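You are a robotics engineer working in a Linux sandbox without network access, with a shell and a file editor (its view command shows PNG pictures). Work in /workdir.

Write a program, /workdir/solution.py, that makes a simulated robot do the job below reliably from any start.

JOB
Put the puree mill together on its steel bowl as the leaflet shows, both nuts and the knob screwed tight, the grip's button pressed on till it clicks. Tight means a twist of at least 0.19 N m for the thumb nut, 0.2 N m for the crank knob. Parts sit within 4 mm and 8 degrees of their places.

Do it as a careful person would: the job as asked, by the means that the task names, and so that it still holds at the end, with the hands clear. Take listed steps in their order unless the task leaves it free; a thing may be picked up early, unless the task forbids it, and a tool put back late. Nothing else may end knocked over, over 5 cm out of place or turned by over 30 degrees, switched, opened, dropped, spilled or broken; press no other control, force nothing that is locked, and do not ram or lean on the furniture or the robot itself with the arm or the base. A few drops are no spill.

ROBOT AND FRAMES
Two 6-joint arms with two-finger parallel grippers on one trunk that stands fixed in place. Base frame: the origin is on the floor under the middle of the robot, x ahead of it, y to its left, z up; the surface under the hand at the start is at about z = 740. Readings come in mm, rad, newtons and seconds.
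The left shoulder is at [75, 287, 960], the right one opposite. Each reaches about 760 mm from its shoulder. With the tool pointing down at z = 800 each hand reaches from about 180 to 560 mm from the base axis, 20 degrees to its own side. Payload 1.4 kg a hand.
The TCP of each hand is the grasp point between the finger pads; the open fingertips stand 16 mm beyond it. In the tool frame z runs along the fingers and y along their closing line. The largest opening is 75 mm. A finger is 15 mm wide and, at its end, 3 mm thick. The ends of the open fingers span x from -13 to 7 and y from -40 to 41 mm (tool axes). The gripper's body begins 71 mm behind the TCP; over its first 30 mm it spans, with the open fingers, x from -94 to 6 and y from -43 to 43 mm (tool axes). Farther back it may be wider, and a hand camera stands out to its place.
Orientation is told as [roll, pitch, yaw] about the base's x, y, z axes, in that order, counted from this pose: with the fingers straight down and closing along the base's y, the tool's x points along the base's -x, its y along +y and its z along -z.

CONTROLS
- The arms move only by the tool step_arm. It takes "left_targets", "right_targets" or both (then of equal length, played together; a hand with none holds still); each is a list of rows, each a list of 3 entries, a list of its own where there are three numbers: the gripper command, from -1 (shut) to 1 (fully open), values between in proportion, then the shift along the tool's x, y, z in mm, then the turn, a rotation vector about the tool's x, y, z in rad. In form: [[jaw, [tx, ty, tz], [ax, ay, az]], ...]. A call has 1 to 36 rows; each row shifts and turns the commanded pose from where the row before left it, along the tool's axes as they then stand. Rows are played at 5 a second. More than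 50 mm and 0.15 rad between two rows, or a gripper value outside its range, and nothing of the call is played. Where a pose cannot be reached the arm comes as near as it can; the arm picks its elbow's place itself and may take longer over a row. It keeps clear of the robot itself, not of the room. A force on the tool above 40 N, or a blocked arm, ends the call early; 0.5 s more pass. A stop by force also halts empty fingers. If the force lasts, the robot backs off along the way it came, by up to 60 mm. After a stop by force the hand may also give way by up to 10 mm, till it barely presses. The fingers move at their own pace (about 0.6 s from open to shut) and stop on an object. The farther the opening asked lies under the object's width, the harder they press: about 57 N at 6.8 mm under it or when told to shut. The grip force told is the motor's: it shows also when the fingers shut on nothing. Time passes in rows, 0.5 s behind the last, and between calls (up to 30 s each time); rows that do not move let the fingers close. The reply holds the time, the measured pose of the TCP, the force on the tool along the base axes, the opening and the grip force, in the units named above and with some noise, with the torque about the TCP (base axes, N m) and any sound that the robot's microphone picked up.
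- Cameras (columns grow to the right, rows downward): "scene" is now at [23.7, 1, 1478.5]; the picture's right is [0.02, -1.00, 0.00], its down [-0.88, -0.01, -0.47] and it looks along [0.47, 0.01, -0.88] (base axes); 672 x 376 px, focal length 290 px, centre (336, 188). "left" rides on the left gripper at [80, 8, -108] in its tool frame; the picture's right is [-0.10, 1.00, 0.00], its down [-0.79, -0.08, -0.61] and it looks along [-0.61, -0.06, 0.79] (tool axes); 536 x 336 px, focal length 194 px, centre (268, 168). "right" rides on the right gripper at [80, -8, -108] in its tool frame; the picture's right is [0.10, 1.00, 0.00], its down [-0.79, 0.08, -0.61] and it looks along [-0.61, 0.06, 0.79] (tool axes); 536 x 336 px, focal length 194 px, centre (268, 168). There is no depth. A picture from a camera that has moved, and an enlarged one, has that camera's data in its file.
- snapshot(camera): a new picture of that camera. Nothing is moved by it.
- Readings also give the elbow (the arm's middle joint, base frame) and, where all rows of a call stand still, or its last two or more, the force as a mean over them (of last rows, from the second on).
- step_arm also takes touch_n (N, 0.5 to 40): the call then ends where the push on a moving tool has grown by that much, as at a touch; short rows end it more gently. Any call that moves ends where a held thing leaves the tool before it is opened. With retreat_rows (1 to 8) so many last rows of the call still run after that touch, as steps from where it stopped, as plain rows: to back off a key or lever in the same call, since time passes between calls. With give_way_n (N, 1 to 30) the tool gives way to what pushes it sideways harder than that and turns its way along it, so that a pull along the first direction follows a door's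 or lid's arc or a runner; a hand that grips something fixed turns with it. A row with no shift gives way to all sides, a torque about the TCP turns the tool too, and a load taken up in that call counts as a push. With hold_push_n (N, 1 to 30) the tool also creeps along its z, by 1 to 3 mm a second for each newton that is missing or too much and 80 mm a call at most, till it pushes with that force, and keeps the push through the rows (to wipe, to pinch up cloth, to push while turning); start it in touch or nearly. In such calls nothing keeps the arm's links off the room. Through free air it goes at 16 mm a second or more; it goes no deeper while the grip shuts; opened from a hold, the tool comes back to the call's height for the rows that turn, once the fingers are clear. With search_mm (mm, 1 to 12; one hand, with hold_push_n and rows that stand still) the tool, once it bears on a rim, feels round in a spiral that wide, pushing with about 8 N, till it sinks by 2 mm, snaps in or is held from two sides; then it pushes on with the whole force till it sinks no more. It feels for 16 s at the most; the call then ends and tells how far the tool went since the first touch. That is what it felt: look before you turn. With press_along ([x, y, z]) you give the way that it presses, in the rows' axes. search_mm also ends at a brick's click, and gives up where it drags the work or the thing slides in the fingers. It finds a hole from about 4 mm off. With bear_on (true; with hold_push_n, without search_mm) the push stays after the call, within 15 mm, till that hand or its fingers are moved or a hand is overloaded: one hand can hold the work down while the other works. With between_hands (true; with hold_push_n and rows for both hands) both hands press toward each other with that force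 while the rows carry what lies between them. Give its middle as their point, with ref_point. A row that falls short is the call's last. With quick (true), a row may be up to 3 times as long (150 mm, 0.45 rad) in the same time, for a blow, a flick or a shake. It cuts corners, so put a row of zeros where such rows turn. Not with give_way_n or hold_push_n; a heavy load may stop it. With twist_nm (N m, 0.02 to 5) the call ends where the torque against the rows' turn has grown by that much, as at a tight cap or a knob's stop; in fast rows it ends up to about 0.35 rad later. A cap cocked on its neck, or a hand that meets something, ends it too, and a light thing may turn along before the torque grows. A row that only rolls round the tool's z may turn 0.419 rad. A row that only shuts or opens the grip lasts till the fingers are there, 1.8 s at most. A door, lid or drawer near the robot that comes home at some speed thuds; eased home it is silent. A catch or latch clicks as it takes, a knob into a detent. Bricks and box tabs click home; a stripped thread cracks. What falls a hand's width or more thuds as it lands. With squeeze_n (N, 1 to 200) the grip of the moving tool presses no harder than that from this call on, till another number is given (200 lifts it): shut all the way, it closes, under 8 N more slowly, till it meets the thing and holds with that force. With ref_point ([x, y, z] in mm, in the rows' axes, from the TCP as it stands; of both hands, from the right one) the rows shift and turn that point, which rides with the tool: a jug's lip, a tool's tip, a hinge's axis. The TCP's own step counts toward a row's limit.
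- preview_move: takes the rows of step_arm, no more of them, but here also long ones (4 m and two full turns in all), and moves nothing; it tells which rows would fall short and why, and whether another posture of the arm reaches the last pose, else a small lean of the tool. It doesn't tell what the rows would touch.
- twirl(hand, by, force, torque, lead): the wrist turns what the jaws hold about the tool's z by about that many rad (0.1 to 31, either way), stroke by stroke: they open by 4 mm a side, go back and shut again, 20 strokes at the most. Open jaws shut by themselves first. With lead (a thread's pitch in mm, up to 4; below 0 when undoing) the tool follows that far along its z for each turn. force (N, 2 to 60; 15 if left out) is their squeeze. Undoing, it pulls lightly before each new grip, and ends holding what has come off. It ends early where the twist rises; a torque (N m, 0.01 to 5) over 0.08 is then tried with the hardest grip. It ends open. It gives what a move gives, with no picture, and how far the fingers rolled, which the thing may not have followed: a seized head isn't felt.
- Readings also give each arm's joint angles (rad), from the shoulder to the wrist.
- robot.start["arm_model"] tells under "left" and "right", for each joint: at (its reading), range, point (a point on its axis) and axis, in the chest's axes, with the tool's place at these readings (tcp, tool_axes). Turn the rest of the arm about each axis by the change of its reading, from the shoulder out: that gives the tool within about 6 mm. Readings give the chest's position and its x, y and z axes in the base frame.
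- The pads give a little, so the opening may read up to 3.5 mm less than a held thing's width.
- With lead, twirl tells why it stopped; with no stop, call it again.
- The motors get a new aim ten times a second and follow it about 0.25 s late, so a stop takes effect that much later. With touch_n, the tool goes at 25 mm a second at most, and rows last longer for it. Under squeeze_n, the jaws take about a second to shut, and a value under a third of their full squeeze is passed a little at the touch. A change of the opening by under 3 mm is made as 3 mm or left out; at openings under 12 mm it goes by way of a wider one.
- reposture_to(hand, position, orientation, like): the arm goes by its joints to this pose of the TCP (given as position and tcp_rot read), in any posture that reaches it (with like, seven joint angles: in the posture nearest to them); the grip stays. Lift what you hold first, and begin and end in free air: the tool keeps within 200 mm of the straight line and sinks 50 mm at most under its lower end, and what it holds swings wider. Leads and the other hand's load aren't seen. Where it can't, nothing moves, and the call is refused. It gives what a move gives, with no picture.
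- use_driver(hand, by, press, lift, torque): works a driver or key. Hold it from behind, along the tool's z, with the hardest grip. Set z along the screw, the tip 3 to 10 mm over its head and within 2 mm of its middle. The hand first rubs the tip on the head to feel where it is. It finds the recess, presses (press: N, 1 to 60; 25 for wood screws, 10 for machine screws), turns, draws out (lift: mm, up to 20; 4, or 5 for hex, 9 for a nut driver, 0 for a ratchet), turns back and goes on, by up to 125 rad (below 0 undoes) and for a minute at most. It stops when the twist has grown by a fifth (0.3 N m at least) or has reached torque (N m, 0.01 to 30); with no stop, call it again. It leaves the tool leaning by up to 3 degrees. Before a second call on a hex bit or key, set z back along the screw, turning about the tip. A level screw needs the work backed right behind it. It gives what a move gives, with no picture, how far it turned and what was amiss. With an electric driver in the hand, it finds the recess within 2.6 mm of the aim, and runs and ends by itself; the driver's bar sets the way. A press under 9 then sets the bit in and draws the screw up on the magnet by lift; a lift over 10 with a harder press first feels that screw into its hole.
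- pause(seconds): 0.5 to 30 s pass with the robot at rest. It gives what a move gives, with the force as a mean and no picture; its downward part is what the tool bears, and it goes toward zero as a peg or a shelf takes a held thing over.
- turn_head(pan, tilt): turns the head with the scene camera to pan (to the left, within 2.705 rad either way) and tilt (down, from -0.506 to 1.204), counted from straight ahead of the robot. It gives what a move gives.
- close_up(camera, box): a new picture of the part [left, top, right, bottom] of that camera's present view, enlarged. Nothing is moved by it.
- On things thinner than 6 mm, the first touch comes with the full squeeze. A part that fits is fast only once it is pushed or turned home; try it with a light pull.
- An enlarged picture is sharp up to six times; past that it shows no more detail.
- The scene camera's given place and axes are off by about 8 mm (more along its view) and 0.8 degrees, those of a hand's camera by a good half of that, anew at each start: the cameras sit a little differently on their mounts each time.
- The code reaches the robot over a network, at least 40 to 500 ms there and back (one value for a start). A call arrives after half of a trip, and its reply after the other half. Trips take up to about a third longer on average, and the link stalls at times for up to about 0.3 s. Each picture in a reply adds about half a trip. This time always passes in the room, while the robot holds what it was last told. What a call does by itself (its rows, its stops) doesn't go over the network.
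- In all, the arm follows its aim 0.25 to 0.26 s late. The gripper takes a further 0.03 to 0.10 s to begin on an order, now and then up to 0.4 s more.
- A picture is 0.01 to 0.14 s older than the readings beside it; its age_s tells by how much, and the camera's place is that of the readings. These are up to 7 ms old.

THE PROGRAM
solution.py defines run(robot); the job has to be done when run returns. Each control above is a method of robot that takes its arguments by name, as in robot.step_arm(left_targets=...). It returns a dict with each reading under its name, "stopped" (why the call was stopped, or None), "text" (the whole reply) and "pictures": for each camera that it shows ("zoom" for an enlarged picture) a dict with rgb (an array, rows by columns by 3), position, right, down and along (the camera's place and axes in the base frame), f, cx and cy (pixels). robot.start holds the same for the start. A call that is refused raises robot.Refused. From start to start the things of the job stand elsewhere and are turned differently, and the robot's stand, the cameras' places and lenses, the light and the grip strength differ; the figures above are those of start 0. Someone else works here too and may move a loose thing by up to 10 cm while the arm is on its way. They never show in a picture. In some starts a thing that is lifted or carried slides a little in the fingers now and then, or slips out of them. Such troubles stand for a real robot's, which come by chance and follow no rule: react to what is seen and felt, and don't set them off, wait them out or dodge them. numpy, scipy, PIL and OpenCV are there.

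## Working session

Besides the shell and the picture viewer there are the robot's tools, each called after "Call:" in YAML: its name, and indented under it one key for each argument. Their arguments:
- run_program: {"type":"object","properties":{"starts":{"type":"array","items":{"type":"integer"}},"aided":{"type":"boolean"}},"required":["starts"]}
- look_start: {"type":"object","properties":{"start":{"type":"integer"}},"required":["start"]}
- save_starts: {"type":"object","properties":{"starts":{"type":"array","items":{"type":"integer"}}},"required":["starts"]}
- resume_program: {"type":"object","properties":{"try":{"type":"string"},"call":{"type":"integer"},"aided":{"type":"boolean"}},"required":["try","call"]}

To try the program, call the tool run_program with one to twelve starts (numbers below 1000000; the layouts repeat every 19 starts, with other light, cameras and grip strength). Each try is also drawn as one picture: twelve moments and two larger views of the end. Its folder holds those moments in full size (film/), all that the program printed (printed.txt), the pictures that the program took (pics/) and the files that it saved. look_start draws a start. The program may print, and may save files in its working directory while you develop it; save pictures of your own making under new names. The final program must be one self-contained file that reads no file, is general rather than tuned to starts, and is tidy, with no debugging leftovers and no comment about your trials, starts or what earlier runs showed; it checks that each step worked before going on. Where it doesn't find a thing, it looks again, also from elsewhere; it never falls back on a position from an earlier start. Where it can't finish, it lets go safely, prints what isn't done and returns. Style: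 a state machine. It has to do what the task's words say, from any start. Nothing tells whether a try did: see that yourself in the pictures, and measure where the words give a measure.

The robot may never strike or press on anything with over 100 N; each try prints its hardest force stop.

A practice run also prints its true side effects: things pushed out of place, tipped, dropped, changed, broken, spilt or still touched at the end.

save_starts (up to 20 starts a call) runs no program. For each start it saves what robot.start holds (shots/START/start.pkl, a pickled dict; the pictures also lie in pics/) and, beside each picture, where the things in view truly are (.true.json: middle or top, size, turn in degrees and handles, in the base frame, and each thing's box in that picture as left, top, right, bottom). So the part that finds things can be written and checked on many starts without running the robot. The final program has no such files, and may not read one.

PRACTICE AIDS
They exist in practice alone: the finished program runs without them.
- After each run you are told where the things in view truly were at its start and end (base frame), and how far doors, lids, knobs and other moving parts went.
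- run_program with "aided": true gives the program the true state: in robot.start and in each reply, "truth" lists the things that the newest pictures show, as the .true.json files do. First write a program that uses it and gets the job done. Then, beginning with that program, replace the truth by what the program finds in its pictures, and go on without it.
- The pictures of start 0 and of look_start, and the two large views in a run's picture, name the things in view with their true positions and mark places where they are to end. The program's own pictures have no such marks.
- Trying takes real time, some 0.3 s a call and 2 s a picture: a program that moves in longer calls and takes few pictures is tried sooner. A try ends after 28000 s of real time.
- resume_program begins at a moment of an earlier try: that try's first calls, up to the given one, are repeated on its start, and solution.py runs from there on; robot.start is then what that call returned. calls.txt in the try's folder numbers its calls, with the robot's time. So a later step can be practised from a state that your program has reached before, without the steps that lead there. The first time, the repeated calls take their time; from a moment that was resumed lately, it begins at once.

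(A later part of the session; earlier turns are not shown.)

```bash
cd /workdir; cat src/30_shapes.py src/35_parts.py
```

```text
# ---------------------------------------------------------------- shapes

class Outline:
    """Signed distance to a flat polygon, looked up in a grid."""

    MARGIN = 12.0

    def __init__(self, polygon, holes=()):
        polygon = np.array(polygon, float)
        self.low = polygon.min(axis=0) - self.MARGIN
        self.high = polygon.max(axis=0) + self.MARGIN
        self.cell = max(0.2, np.max(self.high - self.low) / 1200)
        inside = np.zeros(np.ceil((self.high - self.low) / self.cell).astype(int)[::-1] + 1, np.uint8)
        for points, value in [(polygon, 1)] + [(hole, 0) for hole in holes]:
            corners = np.round((np.array(points) - self.low) / self.cell * 16).astype(np.int32)
            cv2.fillPoly(inside, [corners], value, shift=4)
        self.grid = self.cell * (cv2.distanceTransform(1 - inside, cv2.DIST_L2, 5)
                                 - cv2.distanceTransform(inside, cv2.DIST_L2, 5) + inside)

    def distance(self, points):
        near = np.clip(points, self.low, self.high)
        cells = np.round((near - self.low) / self.cell).astype(int)
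        return self.grid[cells[:, 1], cells[:, 0]] + norm(points - near)


def ring_points(radius, centre=(0, 0), count=48, start=0.0, end=2 * np.pi):
    angles = np.linspace(start, end, count + 1)
    return np.column_stack([np.cos(angles), np.sin(angles)]) * radius + centre


def rectangle(x0, x1, y0, y1, rounding=0.0):
    corners = [(x1 - rounding, y1 - rounding), (x0 + rounding, y1 - rounding),
               (x0 + rounding, y0 + rounding), (x1 - rounding, y0 + rounding)]
    points = np.vstack([ring_points(rounding, corner, 5 if rounding else 0, i * np.pi / 2, (i + 1) * np.pi / 2)
                        for i, corner in enumerate(corners)])
    return np.vstack([points, points[:1]])


class Shape:
    """A rigid thing as solids, which hide and collide, and as the edges that pictures show of it."""

    def __init__(self):
        self.solids, self.cones = [], []
        self.points, self.tangents = np.zeros((2, 0, 3))

    def lathe(self, profile, centre=(0, 0)):
        """A solid turned about an upright axis; the profile is a list of (radius, height)."""
        outline = Outline([(r or -3.0, z) for r, z in profile])
        self.solids.append(lambda p: outline.distance(np.column_stack([norm(p[:, :2] - centre), p[:, 2]])))
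        return self

    def prism(self, polygon, low, high, holes=(), axes=(0, 1, 2)):
        outline = Outline(polygon, holes)

        def distance(points):
            flat = outline.distance(points[:, axes[:2]])
            along = np.maximum(low - points[:, axes[2]], points[:, axes[2]] - high)
            return np.where((flat > 0) & (along > 0), np.hypot(flat, along), np.maximum(flat, along))

        self.solids.append(distance)
        return self

    def edge(self, line, z=None, spacing=None):
        """An edge along a list of points, which are (x, y) if the level z is given."""
        line = np.array(line, float)
        if z is not None:
            line = np.column_stack([line, np.broadcast_to(z, len(line))])
        lengths = np.r_[0, np.cumsum(norm(np.diff(line, axis=0)))]
        spacing = spacing or np.clip(lengths[-1] / 100, 0.5, 2.0)
        marks = np.arange(spacing / 2, lengths[-1], spacing)
        points = np.column_stack([np.interp(marks, lengths, values) for values in line.T])
        tangents = unit(np.diff(line, axis=0))[np.searchsorted(lengths, marks) - 1]
        self.points, self.tangents = np.vstack([self.points, points]), np.vstack([self.tangents, tangents])
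        return self

    def rings(self, *rings, centre=(0, 0)):
        for radius, z in rings:
            self.edge(ring_points(radius, centre, 180), z)
        return self

    def flank(self, *profile, centre=(0, 0)):
        """A turned surface whose contour shows as an edge."""
        self.cones += [(np.array(centre, float), *a, *b) for a, b in zip(profile, profile[1:])]
        return self

    def reach(self):
        return norm(self.points).max()

    def distance(self, points):
        return np.min([solid(points) for solid in self.solids], axis=0)

    def edges_from(self, eye):
        points, tangents = [self.points], [self.tangents]
        for centre, r0, z0, r1, z1 in self.cones:
            offset = eye[:2] - centre
            cosine = (r0 + (r1 - r0) * (eye[2] - z0) / (z1 - z0)) / norm(offset)
            count = int(np.clip(abs(z1 - z0) / 0.5, 1, 40))
            share = (np.arange(count)[:, None] + 0.5) / count
            for side in (-1, 1) if abs(cosine) < 0.95 else ():
                outward = heading(bearing(offset) + side * np.arccos(cosine))
                start, end = (np.r_[centre, z] + r * outward for r, z in ((r0, z0), (r1, z1)))
                points.append(start + share * (end - start))
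                tangents.append(np.tile(unit(end - start), (count, 1)))
        return np.vstack(points), np.vstack(tangents)


def clearance(points, bodies):
    """Distance from each point to the nearest of the (shape, pose) bodies."""
    return np.min([shape.distance(apply(inverse(pose), points)) for shape, pose in bodies], axis=0)


def in_sight(points, eye, bodies, swell=-0.1):
    """Which points no body hides from the eye, if the bodies were thicker by swell."""
    rays, ranges = unit(eye - points), np.minimum(norm(eye - points) - 25, 400)
    travelled = np.full(len(points), 0.7)
    seen = np.ones(len(points), bool)
    active = np.arange(len(points))
    while len(active):
        room = clearance(points[active] + rays[active] * travelled[active, None], bodies)
        seen[active[room < swell]] = False
        travelled[active] += np.maximum(room, 0.6)
        active = active[(room >= swell) & (travelled[active] < ranges[active])]
    return seen


# ---------------------------------------------------------------- the mill's parts

STUD_X, PIN_X, REST_HEIGHT = 86.0, 50.0, 14.0
ALL_ROUND = np.arange(24) * 15 * DEG


def bowl_shape():
    shape = Shape().lathe([(0, 0), (63, 0), (66, 5), (66, 74), (63, 74), (63, 9), (59, 5), (0, 5)])
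    return shape.rings((66, 74), (63, 74), (66, 5), (63, 0), (59, 5)).flank((66, 5), (66, 74))


def hopper_shape():
    shape = Shape().lathe([(47.8, 0), (59, 0), (61.6, 14.1), (67.1, 14.1), (67.1, 16.3), (62, 16.3), (72, 66),
                           (68.35, 66), (56.9, 3.1), (47.8, 3.1)])
    shape.rings((72, 66), (68.35, 66), (47.8, 3.1), (56.9, 3.1), (67.1, 14.1), (67.1, 16.3), (59, 0))
    for side in (1, -1):
        stud = (side * STUD_X, 0)
        shape.prism(side * rectangle(70, 100.6, -14.8, 14.8), 59, 65)
        shape.edge(side * np.array([(73, 14.8), (100.6, 14.8), (100.6, -14.8), (73, -14.8)]), 65)
        shape.lathe([(0, 65), (2.7, 65), (2.7, 84), (0, 84)], stud)
        shape.flank((2.7, 66), (2.7, 83.5), centre=stud).rings((2.25, 84), centre=stud)
    return shape.flank((62, 16.3), (72, 66))


def disc_shape():
    shape = Shape().lathe([(0, 0), (56, 0), (56, 3), (6.1, 3), (6.1, 31), (4, 35), (0, 35)])
    return shape.rings((56, 3), (56, 0), (4, 35)).flank((6.1, 3), (6.1, 31), (4, 35))


def paddle_shape():
    sweep, square = 330 * DEG, rectangle(-3.85, 3.85, -3.85, 3.85)

    def rise(angles):
        return 1.4 + 24.6 * (angles / sweep) ** 2

    def blade(points):
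        angles, radii = np.arctan2(points[:, 1], points[:, 0]) % (2 * np.pi), norm(points[:, :2])
        return np.max([radii - 53, np.abs(points[:, 2] + 0.8 - rise(angles)) - 0.8,
                       radii * np.minimum(angles - sweep, 2 * np.pi - angles)], axis=0)

    shape = Shape().lathe([(6.5, 0), (11, 0), (11, 37.8), (5.9, 37.8), (5.9, 71.5), (2.6, 71.5), (2.6, 95.9),
                           (0, 95.9), (0, 34), (6.5, 34)]).prism(square, 71.5, 82.8)
    shape.solids.append(blade)
    shape.rings((11, 37.8), (5.9, 37.8), (2.25, 95.9)).edge(square, 82.8).edge(square, 71.5)
    shape.flank((11, 26), (11, 37.8)).flank((5.9, 37.8), (5.9, 71.5)).flank((2.7, 83), (2.7, 95))
    for corner in square[:4]:
        shape.edge([(*corner, 71.5), (*corner, 82.8)])
    for angle in (0, sweep):
        shape.edge([18 * heading(angle)[:2], 53 * heading(angle)[:2]], rise(angle))
    return shape.edge(ring_points(53, count=180, end=sweep), rise(np.linspace(0, sweep, 181)))


def spring_shape():
    shape = Shape().lathe([(7.5, 0), (9.1, 0), (9.1, 13.2), (7.5, 13.2)])
    return shape.rings((9.2, 13.0), (7.4, 13.0), (9.2, 1.2)).flank((9.2, 1.2), (9.2, 13.0))


def collar_shape():
    shape = Shape().lathe([(6.6, 0), (13, 0), (13, 6), (7.4, 6), (6.6, 5.2)])
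    return shape.rings((13, 6), (13, 0), (6.6, 5.2), (6.6, 0.8)).flank((13, 0), (13, 6))


def nut_shape(radius):
    shape = Shape().lathe([(3.25, 0), (8, 0), (8, 4), (radius, 4), (radius, 14), (3.25, 14)])
    return shape.rings((radius, 14), (radius, 4), (3.25, 14)).flank((radius, 4), (radius, 14))


def bar_shape():
    outline = rectangle(-100, 100, -13, 13)
    holes = [ring_points(3.75, (STUD_X, 0)), ring_points(3.75, (-STUD_X, 0)), ring_points(6.45)]
    shape = Shape().prism(outline, 0, 6, holes)
    for line in (outline, *holes):
        shape.edge(line, 6).edge(line, 0)
    return shape


def rest_shape():
    shape = Shape().prism(rectangle(-50, 50, -6, 6), 0, 8)
    for x in (-50, 50):
        outline = rectangle(x - 5, x + 5, -24, 24)
        shape.prism(outline, 0, REST_HEIGHT).edge(outline, REST_HEIGHT)
    return shape


def crank_shape():
    outline, square, pin = rectangle(-11.5, 61, -11, 11, 7.7), rectangle(-4.15, 4.15, -4.15, 4.15), (PIN_X, 0)
    shape = Shape().prism(outline, 0, 12, [square]).edge(outline, 12).edge(outline, 0).edge(square, 12)
    shape.lathe([(0, 12), (3.95, 12), (3.95, 46.3), (2.75, 46.3), (2.75, 54.4), (0, 54.4)], pin)
    shape.flank((3.95, 12), (3.95, 46.3), centre=pin).flank((2.75, 46.3), (2.75, 53.4), centre=pin)
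    return shape.rings((3.95, 12), (3.5, 46.3), (2.2, 54.4), centre=pin)


def grip_shape():
    barrel = [(9.7, 0), (11.9, 9), (11.9, 25), (9.7, 34)]
    return Shape().lathe([(5.35, 0), *barrel, (5.35, 34)]).rings((9.7, 34), (9.7, 0), (5.35, 34)).flank(*barrel)


def button_shape():
    profile = [(8.45, 0), (8.45, 11), (5, 14)]
    return Shape().lathe([(3, 0), *profile, (0, 14), (0, 9), (3, 9)]).rings(*profile).flank(*profile)


def leaflet_shape():
    shape = Shape().prism([(-120, 0), (0, 265), (120, 0)], -210, 210, axes=(0, 2, 1))
    for foot in (-120, 120):
        shape.edge([(0, -210, 266), (foot, -210, 1), (foot, 210, 1), (0, 210, 266)], spacing=4)
    return shape


class Thing:
    """A thing on the table.

    period is the turn about its axis after which it looks the same, or 0 if it is round.  It shows its colour
    between the heights given as face; upright steel only mirrors the table.
    """

    def __init__(self, name, shape, colour, period=0.0, face=(0, np.inf)):
        self.name, self.shape, self.colour, self.period = name, shape, colour, period
        self.radius, self.height = norm(shape.points[:, :2]).max(), shape.points[:, 2].max()
        self.face = shape.points[(shape.points[:, 2] >= face[0]) & (shape.points[:, 2] <= face[1])]
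        self.pose = None
        self.mounted = False

    @property
    def body(self):
        return self.shape, self.pose

    def points(self, pose=None):
        return apply(self.pose if pose is None else pose, self.shape.points[::4])

    def balls(self, pose):
        return np.pad(self.points(pose), ((0, 0), (0, 1)), constant_values=self.radius / 12)

    def matches(self, fit):
        return fit.seen > 50 and fit.score > (0.3 if self.colour == "steel" else 0.38)


class Part(Thing):
    """A part of the mill, with its row of STACK and of HANDLING."""

    def __init__(self, name, *looks, **more):
        super().__init__(name, *looks, **more)
        self.host, self.place, self.hover, self.entry, self.catch = STACK[name]
        self.width, self.span, self.tip_z, self.weight = HANDLING[name]
        self.threaded = name.endswith(("nut", "knob"))
        self.missed_at = None

    @property
    def perched(self):
        """Whether it lies on the mill without being home."""
        return not self.mounted and self.pose is not None and not on_table(self.pose)

    def grasps(self, lean):
        """Poses of the tool, in the part's frame, in which the fingers can close on it."""
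        tip = np.array([PIN_X * (self.name == "crank"), 0, self.tip_z + 6 * abs(np.sin(lean))])
        if self.name == "bar":
            return [pinch(tip + (x, 0, 0), yaw, lean) for x in (-24, 24) for yaw in (0, np.pi)]
        if self.name in ("bowl", "hopper"):
            radius, top, slant = (64.5, 74, 0.0) if self.name == "bowl" else (70.2, 66, 10.5 * DEG)
            depth = top - self.tip_z
            pad_middle = 0.4 * depth * (np.tan(39 * DEG - lean) - np.tan(lean))
            rim = frame(turn([slant, 0, 0]), (0, -radius, top))
            sides = [rim @ pinch(-pad_middle * heading(yaw) - depth * UP, yaw, lean) for yaw in (0, np.pi)]
            return [spun(yaw) @ grasp for yaw in ALL_ROUND for grasp in sides
                    if self.name == "bowl" or abs(np.cos(yaw)) > 0.6]
        return [pinch(tip + 6 * np.sin(lean) * heading(yaw), yaw, lean) for yaw in ALL_ROUND]

    def approach(self, tool):
        """The pose from which the open fingers go straight in to a grasp."""
        return backed(tool, (self.height - self.tip_z + 14) / -tool[2, 2])


def pinch(point, yaw, lean):
    """The tool's pose with its fingertips at the point."""
    return backed(tool_pose(point, yaw, lean), TIP_Z)


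# The parts in the leaflet's order: what each sits on and where, and three heights above that place: at which it
# is lined up, at which it starts to go on, and at which a thread or a snap catches it.
STACK = {
    "bowl": (None, (0, 0, 0), 20, 0, 0),
    "hopper": ("bowl", (0, 0, 60), 35, 14, 0),
    "disc": ("hopper", (0, 0, 3.1), 85, 20, 0),
    "paddle": ("disc", (0, 0, 3), 85, 32, 0),
    "spring": ("paddle", (0, 0, 37.8), 74, 46, 0),
    "collar": ("paddle", (0, 0, 52.8), 59, 31, 0),
    "bar": ("hopper", (0, 0, 66), 50, 19, 0),
    "left nut": ("hopper", (STUD_X, 0, 72), 27, 12, 5.6),
    "right nut": ("hopper", (-STUD_X, 0, 72), 27, 12, 5.6),
    "crank": ("paddle", (0, 0, 71.5), 39, 24.4, 0),
    "knob": ("paddle", (0, 0, 83.5), 27, 12.4, 6.0),
    "grip": ("crank", (PIN_X, 0, 12), 56, 42.4, 0),
    "button": ("crank", (PIN_X, 0, 46.3), 22, 8, 3.0),
}

# The width between the fingers, the opening to take it with, how far down the fingertips go, and its weight in N.
HANDLING = {
    "bowl": (5.5, 27, 44, 4.0),
    "hopper": (4.5, 26, 43, 1.6),
    "disc": (12, 28, 12, 0.7),
    "paddle": (12, 28, 46, 0.7),
    "spring": (18, 34, 3, 0),
    "collar": (25.5, 42, 1.3, 0),
    "bar": (26, 42, 1, 0.2),
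    "left nut": (26, 42, 4, 0.3),
    "right nut": (26, 42, 4, 0.3),
    "crank": (8, 25, 22, 0.5),
    "knob": (30, 45, 4, 0),
    "grip": (24, 40, 8, 0),
    "button": (17, 33, 3, 0),
}


def make_things():
    """All that is on the table, the easiest to find first."""
    things = [Thing("leaflet", leaflet_shape(), "white", np.pi),
              Part("hopper", hopper_shape(), "white", np.pi),
              Part("bar", bar_shape(), "red", np.pi),
              Thing("rest", rest_shape(), "wood", np.pi),
              Part("bowl", bowl_shape(), "steel", face=(70, 80)),
              Part("disc", disc_shape(), "steel"),
              Part("paddle", paddle_shape(), "steel", 2 * np.pi, face=(0, 27)),
              Part("crank", crank_shape(), "steel", 2 * np.pi, face=(0, 13)),
              Part("left nut", nut_shape(13), "brass"),
              Part("right nut", nut_shape(13), "brass"),
              Part("knob", nut_shape(15), "black"),
              Part("collar", collar_shape(), "black"),
              Part("grip", grip_shape(), "wood"),
              Part("button", button_shape(), "red"),
              Part("spring", spring_shape(), "steel")]
    return {thing.name: thing for thing in things}


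# ---------------------------------------------------------------- the gripper

TIP_Z = 16.0
CAMERA_AT = (88, 0, -119)
FINGER_LEVELS = [-70, -52, -46, -32, -24, -18, -11.3, -4, TIP_Z]
FINGER_BACKS = [-96, -96, -80, -53, -42.5, -36, -29.3, -22.35, -6.2]
FINGER_DEPTHS = [33, 33, 30, 16.3, 12.8, 10.3, 7.5, 6.1, 2.4]


def finger_shape():
    """One finger, its pad in the plane y = 0."""

    def distance(points):
        x, y, z = points.T
        return np.max([x - 6, 0.75 * (np.interp(z, FINGER_LEVELS, FINGER_BACKS) - x), -y,
                       0.9 * (y - np.interp(z, FINGER_LEVELS, FINGER_DEPTHS)), z - TIP_Z, -70 - z], axis=0)

    shape = Shape().edge([(6, 2.6, 15), (6, 7.5, -11.3), (6, 10.3, -18), (6, 16.3, -32)], spacing=0.7)
    shape.edge([(5.6, 0.4, 15.6), (5.6, 2.2, 15.6)], spacing=0.25)
    shape.edge([(4.5, 0, 16), (-6.2, 0.08, 16), (-22.35, 0.2, -4), (-42.5, 1.9, -24)], spacing=0.9)
    shape.solids.append(distance)
    return shape


FINGER = finger_shape()
PALM = Shape().prism(rectangle(-96, 6, -46, 46), -88, -59).lathe([(0, -200), (29, -200), (29, -88), (0, -88)], (-44, 0))


def trunk_shape():
    plate = rectangle(-20, 163, -435, 435)
    shape = Shape().prism(plate, TABLE_Z, 858).edge(plate, 858, spacing=10)
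    for side in SIDES.values():
        shape.lathe([(0, 858), (50, 858), (50, 1000), (0, 1000)], (60, 300 * side))
    return shape


TRUNK = trunk_shape(), np.eye(4)


def fingers_at(opening):
    return [(FINGER, frame(np.diag([1, side, 1]), (0, side * opening / 2, 0))) for side in (1, -1)]


@functools.lru_cache(maxsize=None)
def hand_balls(opening):
    """The hand with its camera as rows of x, y, z and radius in the tool's frame."""
    balls = [(x, y, -74, 17) for x in (-82, -57, -32, -7) for y in (-32, -11, 11, 32)]
    balls += [(-44, 0, z, 36) for z in (-110, -140, -170)] + [(x, 0, -119, 14) for x in (10, 35, 60)] + [(*CAMERA_AT, 22)]
    for z in (16, 12, 7, 1, -5, -12, -20, -28, -36, -44, -52, -64):
        back, depth = np.interp(z, FINGER_LEVELS, FINGER_BACKS), np.interp(z, FINGER_LEVELS, FINGER_DEPTHS)
        balls += [(x, side * (opening / 2 + y), z, (TIP_Z - z) / 16)
                  for x in np.linspace(back, 6, int((6 - back) / 11) + 2) for y in (0, depth) for side in (1, -1)]
    return np.array(balls, float)
```

```bash
cd /workdir; cat src/50_arm.py src/60_bench.py
```

```text
# ---------------------------------------------------------------- the arms

class Kinematics:
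    """Closed-form joint angles of an arm, from the model that the robot gives."""

    STIFFNESS = np.array([80, 80, 80, 11.5, 15, 10]) * 1e3

    def __init__(self, model, chest):
        points, axes = np.array(model["point"]) + chest, np.array(model["axis"])
        tool = frame(np.array(model["tool_axes"]).T, np.array(model["tcp"]) + chest)
        self.limits = np.array(model["range"])[[0, 1, 3, 4, 5, 6]]
        self.base = points[0] * (1, 1, 0)
        wrist = points[6] + axes[6] * ((points[5] - points[6]) @ axes[6])
        self.wrist_in_tool = apply(inverse(tool), wrist)
        outward = np.cross(axes[1], UP)
        chain = [complex((p - self.base) @ outward, p[2]) for p in (points[1], points[3], points[4], wrist)]
        self.shoulder = chain[0]
        self.lengths = np.abs(np.diff(chain))
        self.signs = np.sign([axes[0, 2], -1, -1, -1, axes[5] @ outward, axes[6] @ tool[:3, 2]])
        self.zero = np.zeros(6)
        self.zero = np.array(model["at"])[[0, 1, 3, 4, 5, 6]] - self.solve(tool)[0]

    def solve(self, pose):
        """Joint angles, points on the joints' axes and those axes; None where the arm is too short."""
        wrist = apply(pose, self.wrist_in_tool)
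        azimuth = bearing(wrist - self.base)
        outward, across = heading(azimuth), heading(azimuth + np.pi / 2)
        along = pose[:3, 2]
        pitch = np.arctan2(along @ outward, -along[2]) - np.pi / 2
        upper, fore, neck = self.lengths
        knuckle = complex((wrist - self.base) @ outward, wrist[2]) - neck * np.exp(1j * pitch)
        line = knuckle - self.shoulder
        cosine = (abs(line) ** 2 + upper ** 2 - fore ** 2) / (2 * abs(line) * upper)
        if abs(cosine) >= 1:
            return None
        raised = np.angle(line) + np.arccos(cosine)
        elbow = self.shoulder + upper * np.exp(1j * raised)
        slope = np.angle(knuckle - elbow)
        swing_axis = unit(np.cross(along, across))
        roll = np.arctan2(-pose[:3, 1] @ swing_axis, pose[:3, 0] @ swing_axis)
        angles = [azimuth, raised, slope - raised, pitch - slope, np.arcsin(along @ across), wrapped(roll + np.pi)]
        points = [self.base + outward * p.real + UP * p.imag for p in (self.shoulder, elbow, knuckle)]
        return (self.zero + self.signs * angles, np.array([self.base, *points, wrist, wrist]),
                np.array([UP, across, across, across, swing_axis, along]))

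    def joint_axes(self, pose):
        """Points on the joints' axes and those axes, at the pose or as near to it as the arm gets."""
        while (solved := self.solve(pose)) is None:
            pose = shifted(pose, 0.05 * (self.base + (300, 0, 900) - pose[:3, 3]))
        return solved[1:]

    def give(self, pose, point, load):
        """The change of the pose as the soft joints bend under a load that pulls down at the point."""
        points, axes = self.joint_axes(pose)
        bends = -load * np.cross(axes, point - points)[:, 2] / self.STIFFNESS
        return bends @ np.hstack([np.cross(axes, pose[:3, 3] - points), axes])

    def roll(self, pose):
        """How far the hand is turned from looking straight away from the shoulder."""
        return wrapped(yaw_of(pose[:3, :3] @ TOOL_DOWN) - bearing(pose[:3, 3] - self.base))

    def to_polar(self, pose):
        """The pose as numbers that can be blended without winding the wrist up."""
        offset, level = pose[:3, 3] - self.base, pose[:3, :3] @ TOOL_DOWN
        return np.r_[norm(offset[:2]), bearing(offset), offset[2], self.roll(pose), rotvec_of(turn(-UP * yaw_of(level)) @ level)]

    def from_polar(self, polar):
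        radius, azimuth, z, roll, *tilt = polar
        return frame(turn(UP * (azimuth + roll)) @ turn(tilt) @ TOOL_DOWN, self.base + radius * heading(azimuth) + z * UP)

    def sweep(self, start, end):
        """Poses about 20 mm apart on an arc round the shoulder."""
        first, last = self.to_polar(start), self.to_polar(end)
        count = int(norm((last - first) * (1, max(first[0], last[0]), 1, 120, 120, 120, 0)) / 20) + 1
        return [self.from_polar(polar) for polar in np.linspace(first, last, count + 1)[1:]]

    def balls(self, pose):
        """The wrist and the forearm as rows of x, y, z and radius."""
        solved = self.solve(pose)
        if solved is None:
            return np.array([[*apply(pose, self.wrist_in_tool), 90]])
        (_, _, elbow, knuckle, wrist, _), axes = solved[1:]
        outward = axes[4] * np.sign(axes[4] @ (np.cross(axes[1], UP) + UP))
        centres = [*np.linspace(elbow, knuckle, 6), wrist, wrist + 55 * outward]
        return np.column_stack([centres, np.full(len(centres), 45)])

    def slack(self, pose):
        """How far the joints stay from their limits, and the camera from the arm; below 0 the pose is out of reach."""
        solved = self.solve(pose)
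        if solved is None:
            return -1.0
        angles, (_, shoulder, elbow, knuckle, _, _), _ = solved
        stretch = self.lengths[:2].sum() - norm(knuckle - shoulder)
        camera, upper = apply(pose, CAMERA_AT) - shoulder, (elbow - shoulder) / self.lengths[0]
        camera_gap = norm(camera - max(camera @ upper, 0) * upper) - 64
        return min(*(angles - self.limits[:, 0]), *(self.limits[:, 1] - angles), (stretch - 6) / 60, camera_gap / 80)


class PoseError:
    """Learns how the hand's true pose differs from the pose that its motors read."""

    NOISE = np.array([1.0, 1.0, 1.0, 0.004, 0.004, 0.004])

    def __init__(self, kinematics):
        self.kinematics = kinematics
        self.samples = []
        self.weights = None

    def basis(self, read):
        """Columns: the change of pose that each likely cause would bring, at its likely size."""
        points, axes = self.kinematics.joint_axes(read)
        none, columns = np.zeros(3), []
        for sweep, axis in zip(np.cross(axes, read[:3, 3] - points), axes):
            columns += [0.015 * np.r_[sweep, axis], 0.04 * np.r_[none, axis], 3e-5 * sweep[2] * np.r_[sweep, axis]]
        for axis in (*np.eye(3), *read[:3, :3].T, axes[1], np.cross(axes[1], UP), axes[4]):
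            columns += [np.r_[4 * axis, none], np.r_[none, 0.004 * axis]]
        for axis in axes[3:5]:
            columns.append(np.r_[2 * np.cross(axis, read[:3, 0]), none])
        return np.array(columns).T

    def learn(self, read, true):
        self.samples = [s for s in self.samples if self.nearness(s[0], read) < 0.95]
        self.samples.append((read, self.basis(read), change_between(read, true)))
        rows = np.vstack([basis / self.NOISE[:, None] for _, basis, _ in self.samples])
        values = np.concatenate([error / self.NOISE for _, _, error in self.samples])
        self.weights = np.linalg.solve(rows.T @ rows + np.eye(rows.shape[1]), rows.T @ values)

    @staticmethod
    def nearness(one, other):
        change = change_between(one, other)
        return np.exp(-(norm(change[:3]) / 200) ** 2 - (norm(change[3:]) / 1.0) ** 2)

    def at(self, read):
        if not self.samples:
            return np.zeros(6)
        last, basis, error = self.samples[-1]
        return self.basis(read) @ self.weights + self.nearness(last, read) * (error - basis @ self.weights)

    def true_pose(self, read):
        return nudged(read, self.at(read))

    def read_pose(self, true):
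        read = true
        for _ in range(3):
            read = nudged(true, -self.at(read))
        return read


def tremble(row):
    return heading(1.5 * row) + 1.3 * np.sin(1.5 * row + 1) * UP


class Arm:
    """One arm with its gripper and camera, moved by true poses."""

    def __init__(self, robot, side):
        self.robot, self.side = robot, side
        self.reply = robot.start
        self.kinematics = Kinematics(robot.start["arm_model"][side], robot.start["chest position"])
        self.error = PoseError(self.kinematics)
        self.command = self.read
        self.opening = FULL_OPENING
        self.sag = np.zeros(6)
        self.held = self.hold = self.brace = None
        self.load = 0.0
        self.mount = inverse(self.read) @ View(robot.start["pictures"][side]).told_pose

    def reading(self, name):
        return np.array(self.reply[f"{self.side}_{name}"])

    @property
    def read(self):
        rotation = Rotation.from_euler("xyz", self.reading("tcp_rot")).as_matrix()
        return frame(rotation @ TOOL_DOWN, self.reading("position"))

    @property
    def pose(self):
        return self.error.true_pose(self.read)

    @property
    def bodies(self):
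        pose = self.pose
        return [(PALM, pose)] + [(shape, pose @ place) for shape, place in fingers_at(self.reading("gripper_width"))]

    def balls(self, pose, opening):
        hand = hand_balls(int(np.ceil(opening)))
        return np.vstack([np.column_stack([apply(pose, hand[:, :3]), hand[:, 3]]), self.kinematics.balls(pose)])

    def loaded_balls(self, pose):
        balls = [self.balls(pose, max(self.opening, self.reading("gripper_width")))]
        if self.held:
            balls.append(self.held.balls(pose @ self.hold))
        return np.vstack(balls)

    def droop(self, pose):
        return self.kinematics.give(pose, (pose @ self.hold)[:3, 3], self.load) if self.load else np.zeros(6)

    def slack(self, pose):
        return self.kinematics.slack(nudged(pose, -self.error.at(pose) - self.droop(pose)))

    def within_reach(self, pose):
        """The pose, drawn in and leant toward the shoulder as far as it has to be."""
        inward = unit((self.kinematics.base - pose[:3, 3]) * (1, 1, 0))
        poses = (nudged(pose, steps * np.r_[8 * inward, 2 * DEG * np.cross(UP, inward)]) for steps in range(25))
        return next((nearer for nearer in poses if self.slack(nearer) > 0.05), pose)

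    def command_for(self, pose):
        return nudged(self.error.read_pose(pose), -self.sag - self.droop(pose))

    def rows_through(self, commands, pace, spin=0.13):
        """Rows that lead the commanded pose through the given ones, and the pose after each row."""
        rows, poses, last = [], [], self.command
        jaw = float(np.clip(2 * self.opening / FULL_OPENING - 1, -1, 1))
        for command in commands:
            change = change_between(last, command)
            count = int(max(1, np.ceil(norm(change[:3]) / pace), np.ceil(norm(change[3:]) / spin)))
            for _ in range(count):
                back = last[:3, :3].T
                rows.append([jaw, (back @ change[:3] / count).tolist(), (back @ change[3:] / count).tolist()])
                last = nudged(last, change / count)
                poses.append(last)
        return rows, poses

    def play(self, commands, pace=40.0, spin=0.13, shut_from=None, **options):
        """Leads the commanded pose through the given ones; returns whether a twist that was asked for stopped it."""
        rows, poses = self.rows_through(commands, pace, spin)
        for row in rows[shut_from:] if shut_from else ():
            row[0], self.opening = -1.0, 0.0
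        for first in range(0, len(rows), 36):
            self.reply = self.robot.step_arm(**{f"{self.side}_targets": rows[first:first + 36]}, **options)
            self.command = poses[first:first + 36][-1]
            stopped = self.reply["stopped"]
            if stopped or "out of reach" in self.reply["text"]:
                self.command = self.read
                if not (stopped and "twist_nm" in options):
                    raise Setback(f"the {self.side} arm stopped: {stopped or 'out of reach'}")
                return True
        return False

    def set_jaws(self, opening):
        self.opening = opening
        self.play([self.command])

    def grips(self, width):
        return abs(self.reading("gripper_width") + 1 - width) < 2.5 and self.reading("gripper_force") > 8

    def move(self, *poses, **options):
        return self.play([self.command_for(pose) for pose in poses], **options)

    def shake_to(self, *poses, **options):
        """Ends a move with a fading tremble, which frees the joints from their friction."""
        commands = [self.command_for(pose) for pose in poses]
        self.play(commands + [shifted(commands[-1], (4 - row / 4) * tremble(row)) for row in range(17)], **options)
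        news = change_between(self.command, self.read) - self.droop(self.read) - self.sag
        self.sag = self.sag + news * np.interp(norm(news[:3]), (2.5, 7), (0.55, 0.9))

    def look(self, table):
        """A picture from the hand; where it shows enough table, the hand's true pose is learnt."""
        view = View(self.robot.snapshot(camera=self.side)["pictures"][self.side], self.pose @ self.mount)
        view.matched = (self.error.samples and table.locate(view, 14)) or table.locate(view, 60)
        if view.matched:
            self.error.learn(self.read, view.pose @ inverse(self.mount))
        return view

    def find_fingers(self, wide):
        """Corrects the camera's place on the hand by where it sees the fingers."""
        fingers = fingers_at(self.reading("gripper_width"))
        rough = Fit(fingers, wide.pose @ inverse(self.mount), [wide], (7, 5, 8, 0, 0, 0))
        tips = np.vstack([apply(rough.pose @ place, shape.points[shape.points[:, 2] > -15]) for shape, place in fingers])
        fine = Fit(fingers, rough.pose, [close_up(self.robot, self.side, wide, tips), wide], (2, 2, 2, 0.003, 0.003, 0.003))
        trace("fingers", self.side, change_between(self.mount, inverse(fine.pose) @ wide.pose), fine.score)
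        if fine.score > 0.6:
            self.mount = inverse(fine.pose) @ wide.pose


def close_up(robot, camera, wide, points, border=6.0):
    """An enlarged picture of the part of a wide view that holds the points."""
    pixels = wide.project(points)
    low, high = pixels.min(axis=0) - border, pixels.max(axis=0) + border
    size = np.ceil(wide.size * np.clip(np.max((high - low) / wide.size), 1 / 6, 0.9))
    corner = np.clip(np.round((low + high - size) / 2), 0, wide.size - size)
    box = [int(v) for v in (*corner, *(corner + size))]
    return View(robot.close_up(camera=camera, box=box)["pictures"]["zoom"], wide.pose)


# ---------------------------------------------------------------- the bench: what is where, and how to get there

CRUISE_Z = TABLE_Z + 135


def room(balls, bodies):
    """The least gap between the balls and the bodies or the trunk, counted up to 40 mm."""
    centres, radii = balls[:, :3], balls[:, 3]
    gap = 40.0
    for shape, pose in (*bodies, TRUNK):
        near = norm(centres - pose[:3, 3]) - radii < shape.reach + gap
        if near.any():
            gap = min(gap, np.min(clearance(centres[near], [(shape, pose)]) - radii[near]))
    return gap


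def gap_between(balls, others):
    return np.min(cdist(balls[:, :3], others[:, :3]) - balls[:, 3:] - others[:, 3])


def park_pose(arm):
    return tool_pose((120, 530 * SIDES[arm.side], 1000), 70 * DEG * SIDES[arm.side])


class Bench:
    """The robot's picture of the table and the things on it."""

    def __init__(self, robot):
        self.robot = robot
        self.arms = [Arm(robot, side) for side in SIDES]
        self.things = make_things()
        self.parts = [self.things[name] for name in STACK]
        self.scene = self.tiles = self.table = self.top = None

    def other(self, arm):
        return self.arms[arm is self.arms[0]]

    def standing(self, *left_out):
        carried = [arm.held for arm in self.arms]
        return [thing for thing in self.things.values() if thing.pose is not None and thing not in (*left_out, *carried)]

    def bodies(self, *left_out):
        return [thing.body for thing in self.standing(*left_out)]

    @property
    def mill(self):
        return [part for part in self.parts if part.mounted]

    @property
    def next_part(self):
        return next((part for part in self.parts if not part.mounted), None)

    # ------------------------------------------------------------ calibration

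    def picture_scene(self):
        picture = self.robot.snapshot(camera="scene")["pictures"]["scene"]
        self.scene = View(picture, self.scene and self.scene.pose)
        self.tiles = [close_up(self.robot, "scene", self.scene,
                               [(x + dx, y + dy, TABLE_Z) for dx in (0, 300) for dy in (0, 460)], border=2)
                      for x in (150, 450) for y in (-690, -230, 230)]

    def map_table(self):
        """Maps the table from the scene camera and levels that map by pictures from the hands, which it returns."""
        for arm in self.arms:
            arm.move(tool_pose((260, 400 * SIDES[arm.side], 1000)), park_pose(arm))
        self.robot.turn_head(pan=0.0, tilt=1.05)
        self.picture_scene()
        self.table = TableMap(self.tiles)
        sights = []
        for arm in self.arms:
            for y, yaw in ((420, 10 * DEG), (200, -20 * DEG)):
                arm.move(tool_pose((380, y * SIDES[arm.side], 930), yaw * SIDES[arm.side]))
                view = arm.look(self.table)
                arm.find_fingers(view)
                if view.matched:
                    sights.append((arm, arm.read, view, self.scene.project(view.matched[1])))
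            arm.move(tool_pose((260, 400 * SIDES[arm.side], 1000)))
        if not sights:
            raise Setback("the hands' cameras don't recognise the table")

        def misses(x):
            scene_pose = nudged(self.scene.pose, np.r_[0, 0, 0, x[:2], 0])
            return np.concatenate([(view.project(self.scene.on_level(pixels, pose=scene_pose), nudged(view.pose, change))
                                    - view.matched[0]).ravel()
                                   for (_, _, view, pixels), change in zip(sights, x[2:].reshape(-1, 6))])

        x = least_squares(misses, np.zeros(2 + 6 * len(sights)), x_scale="jac").x
        for (_, _, view, _), change in zip(sights, x[2:].reshape(-1, 6)):
            view.pose = nudged(view.pose, change)
        for view in (*self.tiles, self.scene):
            view.pose = nudged(view.pose, np.r_[0, 0, 0, x[:2], 0])
        return sights

    def adjust_map(self, sights):
        """Scales the map by the sizes of the large parts and shifts it to agree with the arms' readings."""
        overview = Overview(self.scene, self.tiles)
        large = [self.things[name] for name in ("leaflet", "hopper", "bar", "bowl", "disc")]
        self.take_stock(overview, large)
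        fits = [self.fit(part, overview.views_of(part.points()), (8, 8, 12, 0, 0, 0.01))
                for part in large[1:] if part.pose is not None]
        for thing in self.things.values():
            thing.pose = None
        if len(fits) < 2:
            raise Setback("the mill's large parts are not in view")
        shrink = np.median([fit.change[2] for fit in fits]) / (self.scene.pose[2, 3] - TABLE_Z)
        foot = np.r_[self.scene.pose[:2, 3], TABLE_Z]
        offset = np.mean([read - view.pose @ inverse(arm.mount) for arm, read, view, _ in sights], axis=0)[:3, 3]
        for view in (self.scene, *self.tiles, *(view for _, _, view, _ in sights)):
            view.pose = shifted(view.pose, shrink * (foot - view.pose[:3, 3]) + offset * (1, 1, 0))
        self.table = TableMap(self.tiles)
        for arm in self.arms:
            arm.error = PoseError(arm.kinematics)
        for arm, read, view, _ in sights:
            arm.error.learn(read, view.pose @ inverse(arm.mount))

    # ------------------------------------------------------------ finding

    def take_stock(self, overview, things):
        """Finds the things anew; one that is hidden from this camera stays where it was last seen."""
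        former = {thing: thing.pose for thing in things}
        for body in (TRUNK, *self.bodies(*things)):
            overview.account_for(*body)
        for thing in things:
            thing.pose = self.find_bar(overview) if thing.name == "bar" else overview.find(thing)
            if thing.pose is None and former[thing] is not None and overview.hides(thing, former[thing]):
                thing.pose = former[thing]
            if thing.pose is not None:
                overview.account_for(*thing.body)
        left, right = self.things["left nut"], self.things["right nut"]
        if all(nut.pose is not None and not (nut.mounted or nut.perched) for nut in (left, right)):
            right.pose, left.pose = sorted((left.pose, right.pose), key=lambda pose: pose[1, 3])

    def find_bar(self, overview):
        """The bar lies on its rest at first, and later maybe on the table."""
        bar, rest = self.things["bar"], self.things["rest"]
        pose = overview.find(bar, TABLE_Z + REST_HEIGHT)
        if pose is not None and rest.pose is None:
            rest.pose = shifted(pose, -REST_HEIGHT * UP)
            overview.account_for(*rest.body)
        return pose if pose is not None and clearance([pose[:3, 3]], [rest.body])[0] < 20 else overview.find(bar)

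    def survey(self):
        """Finds all that lies on the table in the last pictures of the scene."""
        overview = Overview(self.scene, self.tiles)
        self.top = overview.top
        if self.mill:
            self.find_mill(overview)
        self.take_stock(overview, [thing for thing in self.things.values() if thing.name != "rest"
                                   and (not (thing.mounted or thing.perched) if thing in self.parts else thing.pose is None)])

    def fit_mill(self, views, spread):
        base = self.mill[0].pose
        return Fit([(part.shape, inverse(base) @ part.pose) for part in self.mill], base, views, spread,
                   self.in_the_way(*self.mill))

    def find_mill(self, overview):
        points = np.vstack([part.points() for part in self.mill])
        for views, reach, swing in ((overview.views_of(points), 6, 0.05), (overview.tiles, 55, 0.25)):
            fit = self.fit_mill(views, (reach, reach, 0, 0, 0, swing * (len(self.mill) > 1)))
            if self.mill[0].matches(fit):
                self.place(self.mill[0], fit.pose)
                return

    # ------------------------------------------------------------ measuring

    def close_ups(self, arms, points):
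        return [close_up(self.robot, arm.side, arm.look(self.table), points, border=9) for arm in arms]

    def in_the_way(self, *left_out):
        bodies = self.bodies(*left_out)
        for arm in self.arms:
            bodies += arm.bodies
            if arm.held and arm.held not in left_out:
                bodies.append((arm.held.shape, arm.pose @ arm.hold))
        return bodies

    def fit(self, part, views, spread):
        spread = np.multiply(spread, (1, 1, 1, 1, 1, part.period > 0))
        return Fit([(part.shape, np.eye(4))], part.pose, views, spread, self.in_the_way(part))

    def measure(self, part, views, *spreads):
        """Corrects the part's pose, trying the wider spreads if the match is poor; returns whether it was seen."""
        fits = []
        for spread in spreads:
            if not fits or fits[-1].score < 0.5:
                fits.append(self.fit(part, views, spread))
        fit = max(fits, key=lambda one: one.score - 0.04 * fits.index(one))
        if not part.matches(fit):
            return False
        self.place(part, fit.pose)
        return True

    def carries(self, part, other):
        return other is part or (other.host is not None and self.carries(part, self.things[other.host]))

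    def place(self, part, pose):
        """Notes where the part is.  In the mill, what it carries goes with it and what lies under it slides along."""
        motion, slide = pose @ inverse(part.pose), (pose - part.pose)[:3, 3] * (1, 1, 0)
        for other in self.parts:
            if part.mounted and (other.mounted or other.perched):
                other.pose = motion @ other.pose if self.carries(part, other) else shifted(other.pose, slide)
        part.pose = pose

    def measure_hold(self, arm, views):
        """Corrects how the held part lies between the fingers; returns whether it was seen."""
        part, pads = arm.held, frame(position=(0, 0, 10))
        swivel = 0.04 if part.name in ("hopper", "crank", "paddle") else 0.012
        for spread in ((2.2, 0.7, 2.2, 0.012, 0.05, swivel), (6, 1, 6, 0.015, 0.15, 2 * swivel)):
            fit = Fit([(part.shape, inverse(pads) @ arm.hold)], arm.pose @ pads, views, spread, self.in_the_way(part))
            if fit.score > 0.45:
                break
        if part.matches(fit):
            arm.hold = inverse(arm.pose) @ fit.pose @ inverse(pads) @ arm.hold
        return part.matches(fit)

    def locate_hand(self, arm):
        """Learns the hand's true pose from the table or, where it sees too little of that, from the mill."""
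        view = arm.look(self.table)
        if not view.matched and len(self.mill) > 1:
            fit = self.fit_mill([view], (4, 4, 4, 0, 0, 0))
            if fit.seen > 200 and fit.score > 0.3:
                arm.error.learn(arm.read, fit.guess @ inverse(fit.pose) @ arm.pose)

    # ------------------------------------------------------------ moving

    def room_on_the_way(self, arm, pose):
        balls, other = arm.loaded_balls(pose), self.other(arm)
        return min(room(balls, self.bodies()), gap_between(balls, other.balls(other.read, other.opening)) - 10,
                   np.min(balls[:, 2] - balls[:, 3]) - TABLE_Z)

    def route(self, arm, goal):
        """Poses that lead up, over and down to the goal with room to spare, or None."""
        start, kinematics = arm.pose, arm.kinematics
        ends = [(pose[:2, 3], min(self.room_on_the_way(arm, pose) - 2, 3)) for pose in (start, goal)]

        def through(*corners):
            return [pose for a, b in zip(corners, corners[1:]) if not np.allclose(a, b) for pose in kinematics.sweep(a, b)]

        def free(*corners):
            return all(self.room_on_the_way(arm, pose) > min(16, *(gap + 0.3 * max(norm(pose[:2, 3] - end) - 5, 0)
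                                                                    for end, gap in ends))
                       and arm.slack(pose) > 0 for pose in through(*corners)[::-1])

        def climbs(pose, level):
            tops = (shifted(pose, rise * UP) for rise in np.arange(level - pose[2, 3], 0, -10))
            top = next((top for top in tops if arm.slack(top) > 0.05), pose)
            radius, azimuth, _, *turned = kinematics.to_polar(pose)
            for back, swerve in ((0, 0), (90, 0), (180, 0), (40, 0.2), (40, -0.2)):
                polar = (max(radius - back, 125), azimuth + swerve, level, *turned)
                corners = (pose, top, arm.within_reach(kinematics.from_polar(polar)))
                if free(*corners):
                    yield corners

        if (min(start[2, 3], goal[2, 3]) > CRUISE_Z or norm(start[:2, 3] - goal[:2, 3]) < 30) and free(start, goal):
            return through(start, goal)[::-2][::-1] or [goal]
        for level in max(start[2, 3], goal[2, 3], CRUISE_Z) + np.arange(0, 220, 35):
            ups, downs = [], []
            for up, down in itertools.zip_longest(climbs(start, level), climbs(goal, level)):
                ups, downs = ups + [up] * bool(up), downs + [down] * bool(down)
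                if ups and downs and free(ups[-1][-1], downs[-1][-1]):
                    return through(*ups[-1], *downs[-1][::-1])[::-2][::-1]
        return None

    def make_way(self, arm, *poses):
        """Parks the other arm if it is near any of these poses."""
        other = self.other(arm)
        if any(gap_between(arm.loaded_balls(pose), other.balls(other.pose, other.opening)) < 15 for pose in poses):
            self.park(other)

    def travel(self, arm, goal, shake=False):
        self.make_way(arm, goal)
        poses = self.route(arm, goal)
        if poses is None:
            self.park(self.other(arm))
            poses = self.route(arm, goal)
        if poses is None:
            raise Setback(f"the {arm.side} arm finds no free way")
        (arm.shake_to if shake else arm.move)(*poses, pace=45)

    def park(self, arm):
        if norm(arm.pose[:3, 3] - park_pose(arm)[:3, 3]) > 50:
            poses = None if arm.held else self.route(arm, park_pose(arm))
            if poses is None:
                raise Setback(f"the {arm.side} arm cannot get out of the way")
            arm.move(*poses, pace=45)

    def settle(self, arm, goal, tolerance):
        """Brings the hand to a goal close by, as judged by its camera."""
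        sag = arm.sag
        for attempt in range(3):
            arm.shake_to(goal)
            if norm((arm.sag - sag)[:3]) > 10:
                arm.sag = sag
                arm.move(backed(arm.pose, 10), pace=8)
                raise Setback(f"something blocks the {arm.side} hand")
            self.locate_hand(arm)
            miss = change_between(goal, arm.pose)
            trace("settle", miss)
            if norm(miss * (1, 1, 0.5, 40, 40, 40)) < tolerance + 0.7 * attempt:
                return


def trace(*words):
    print(*words)
```

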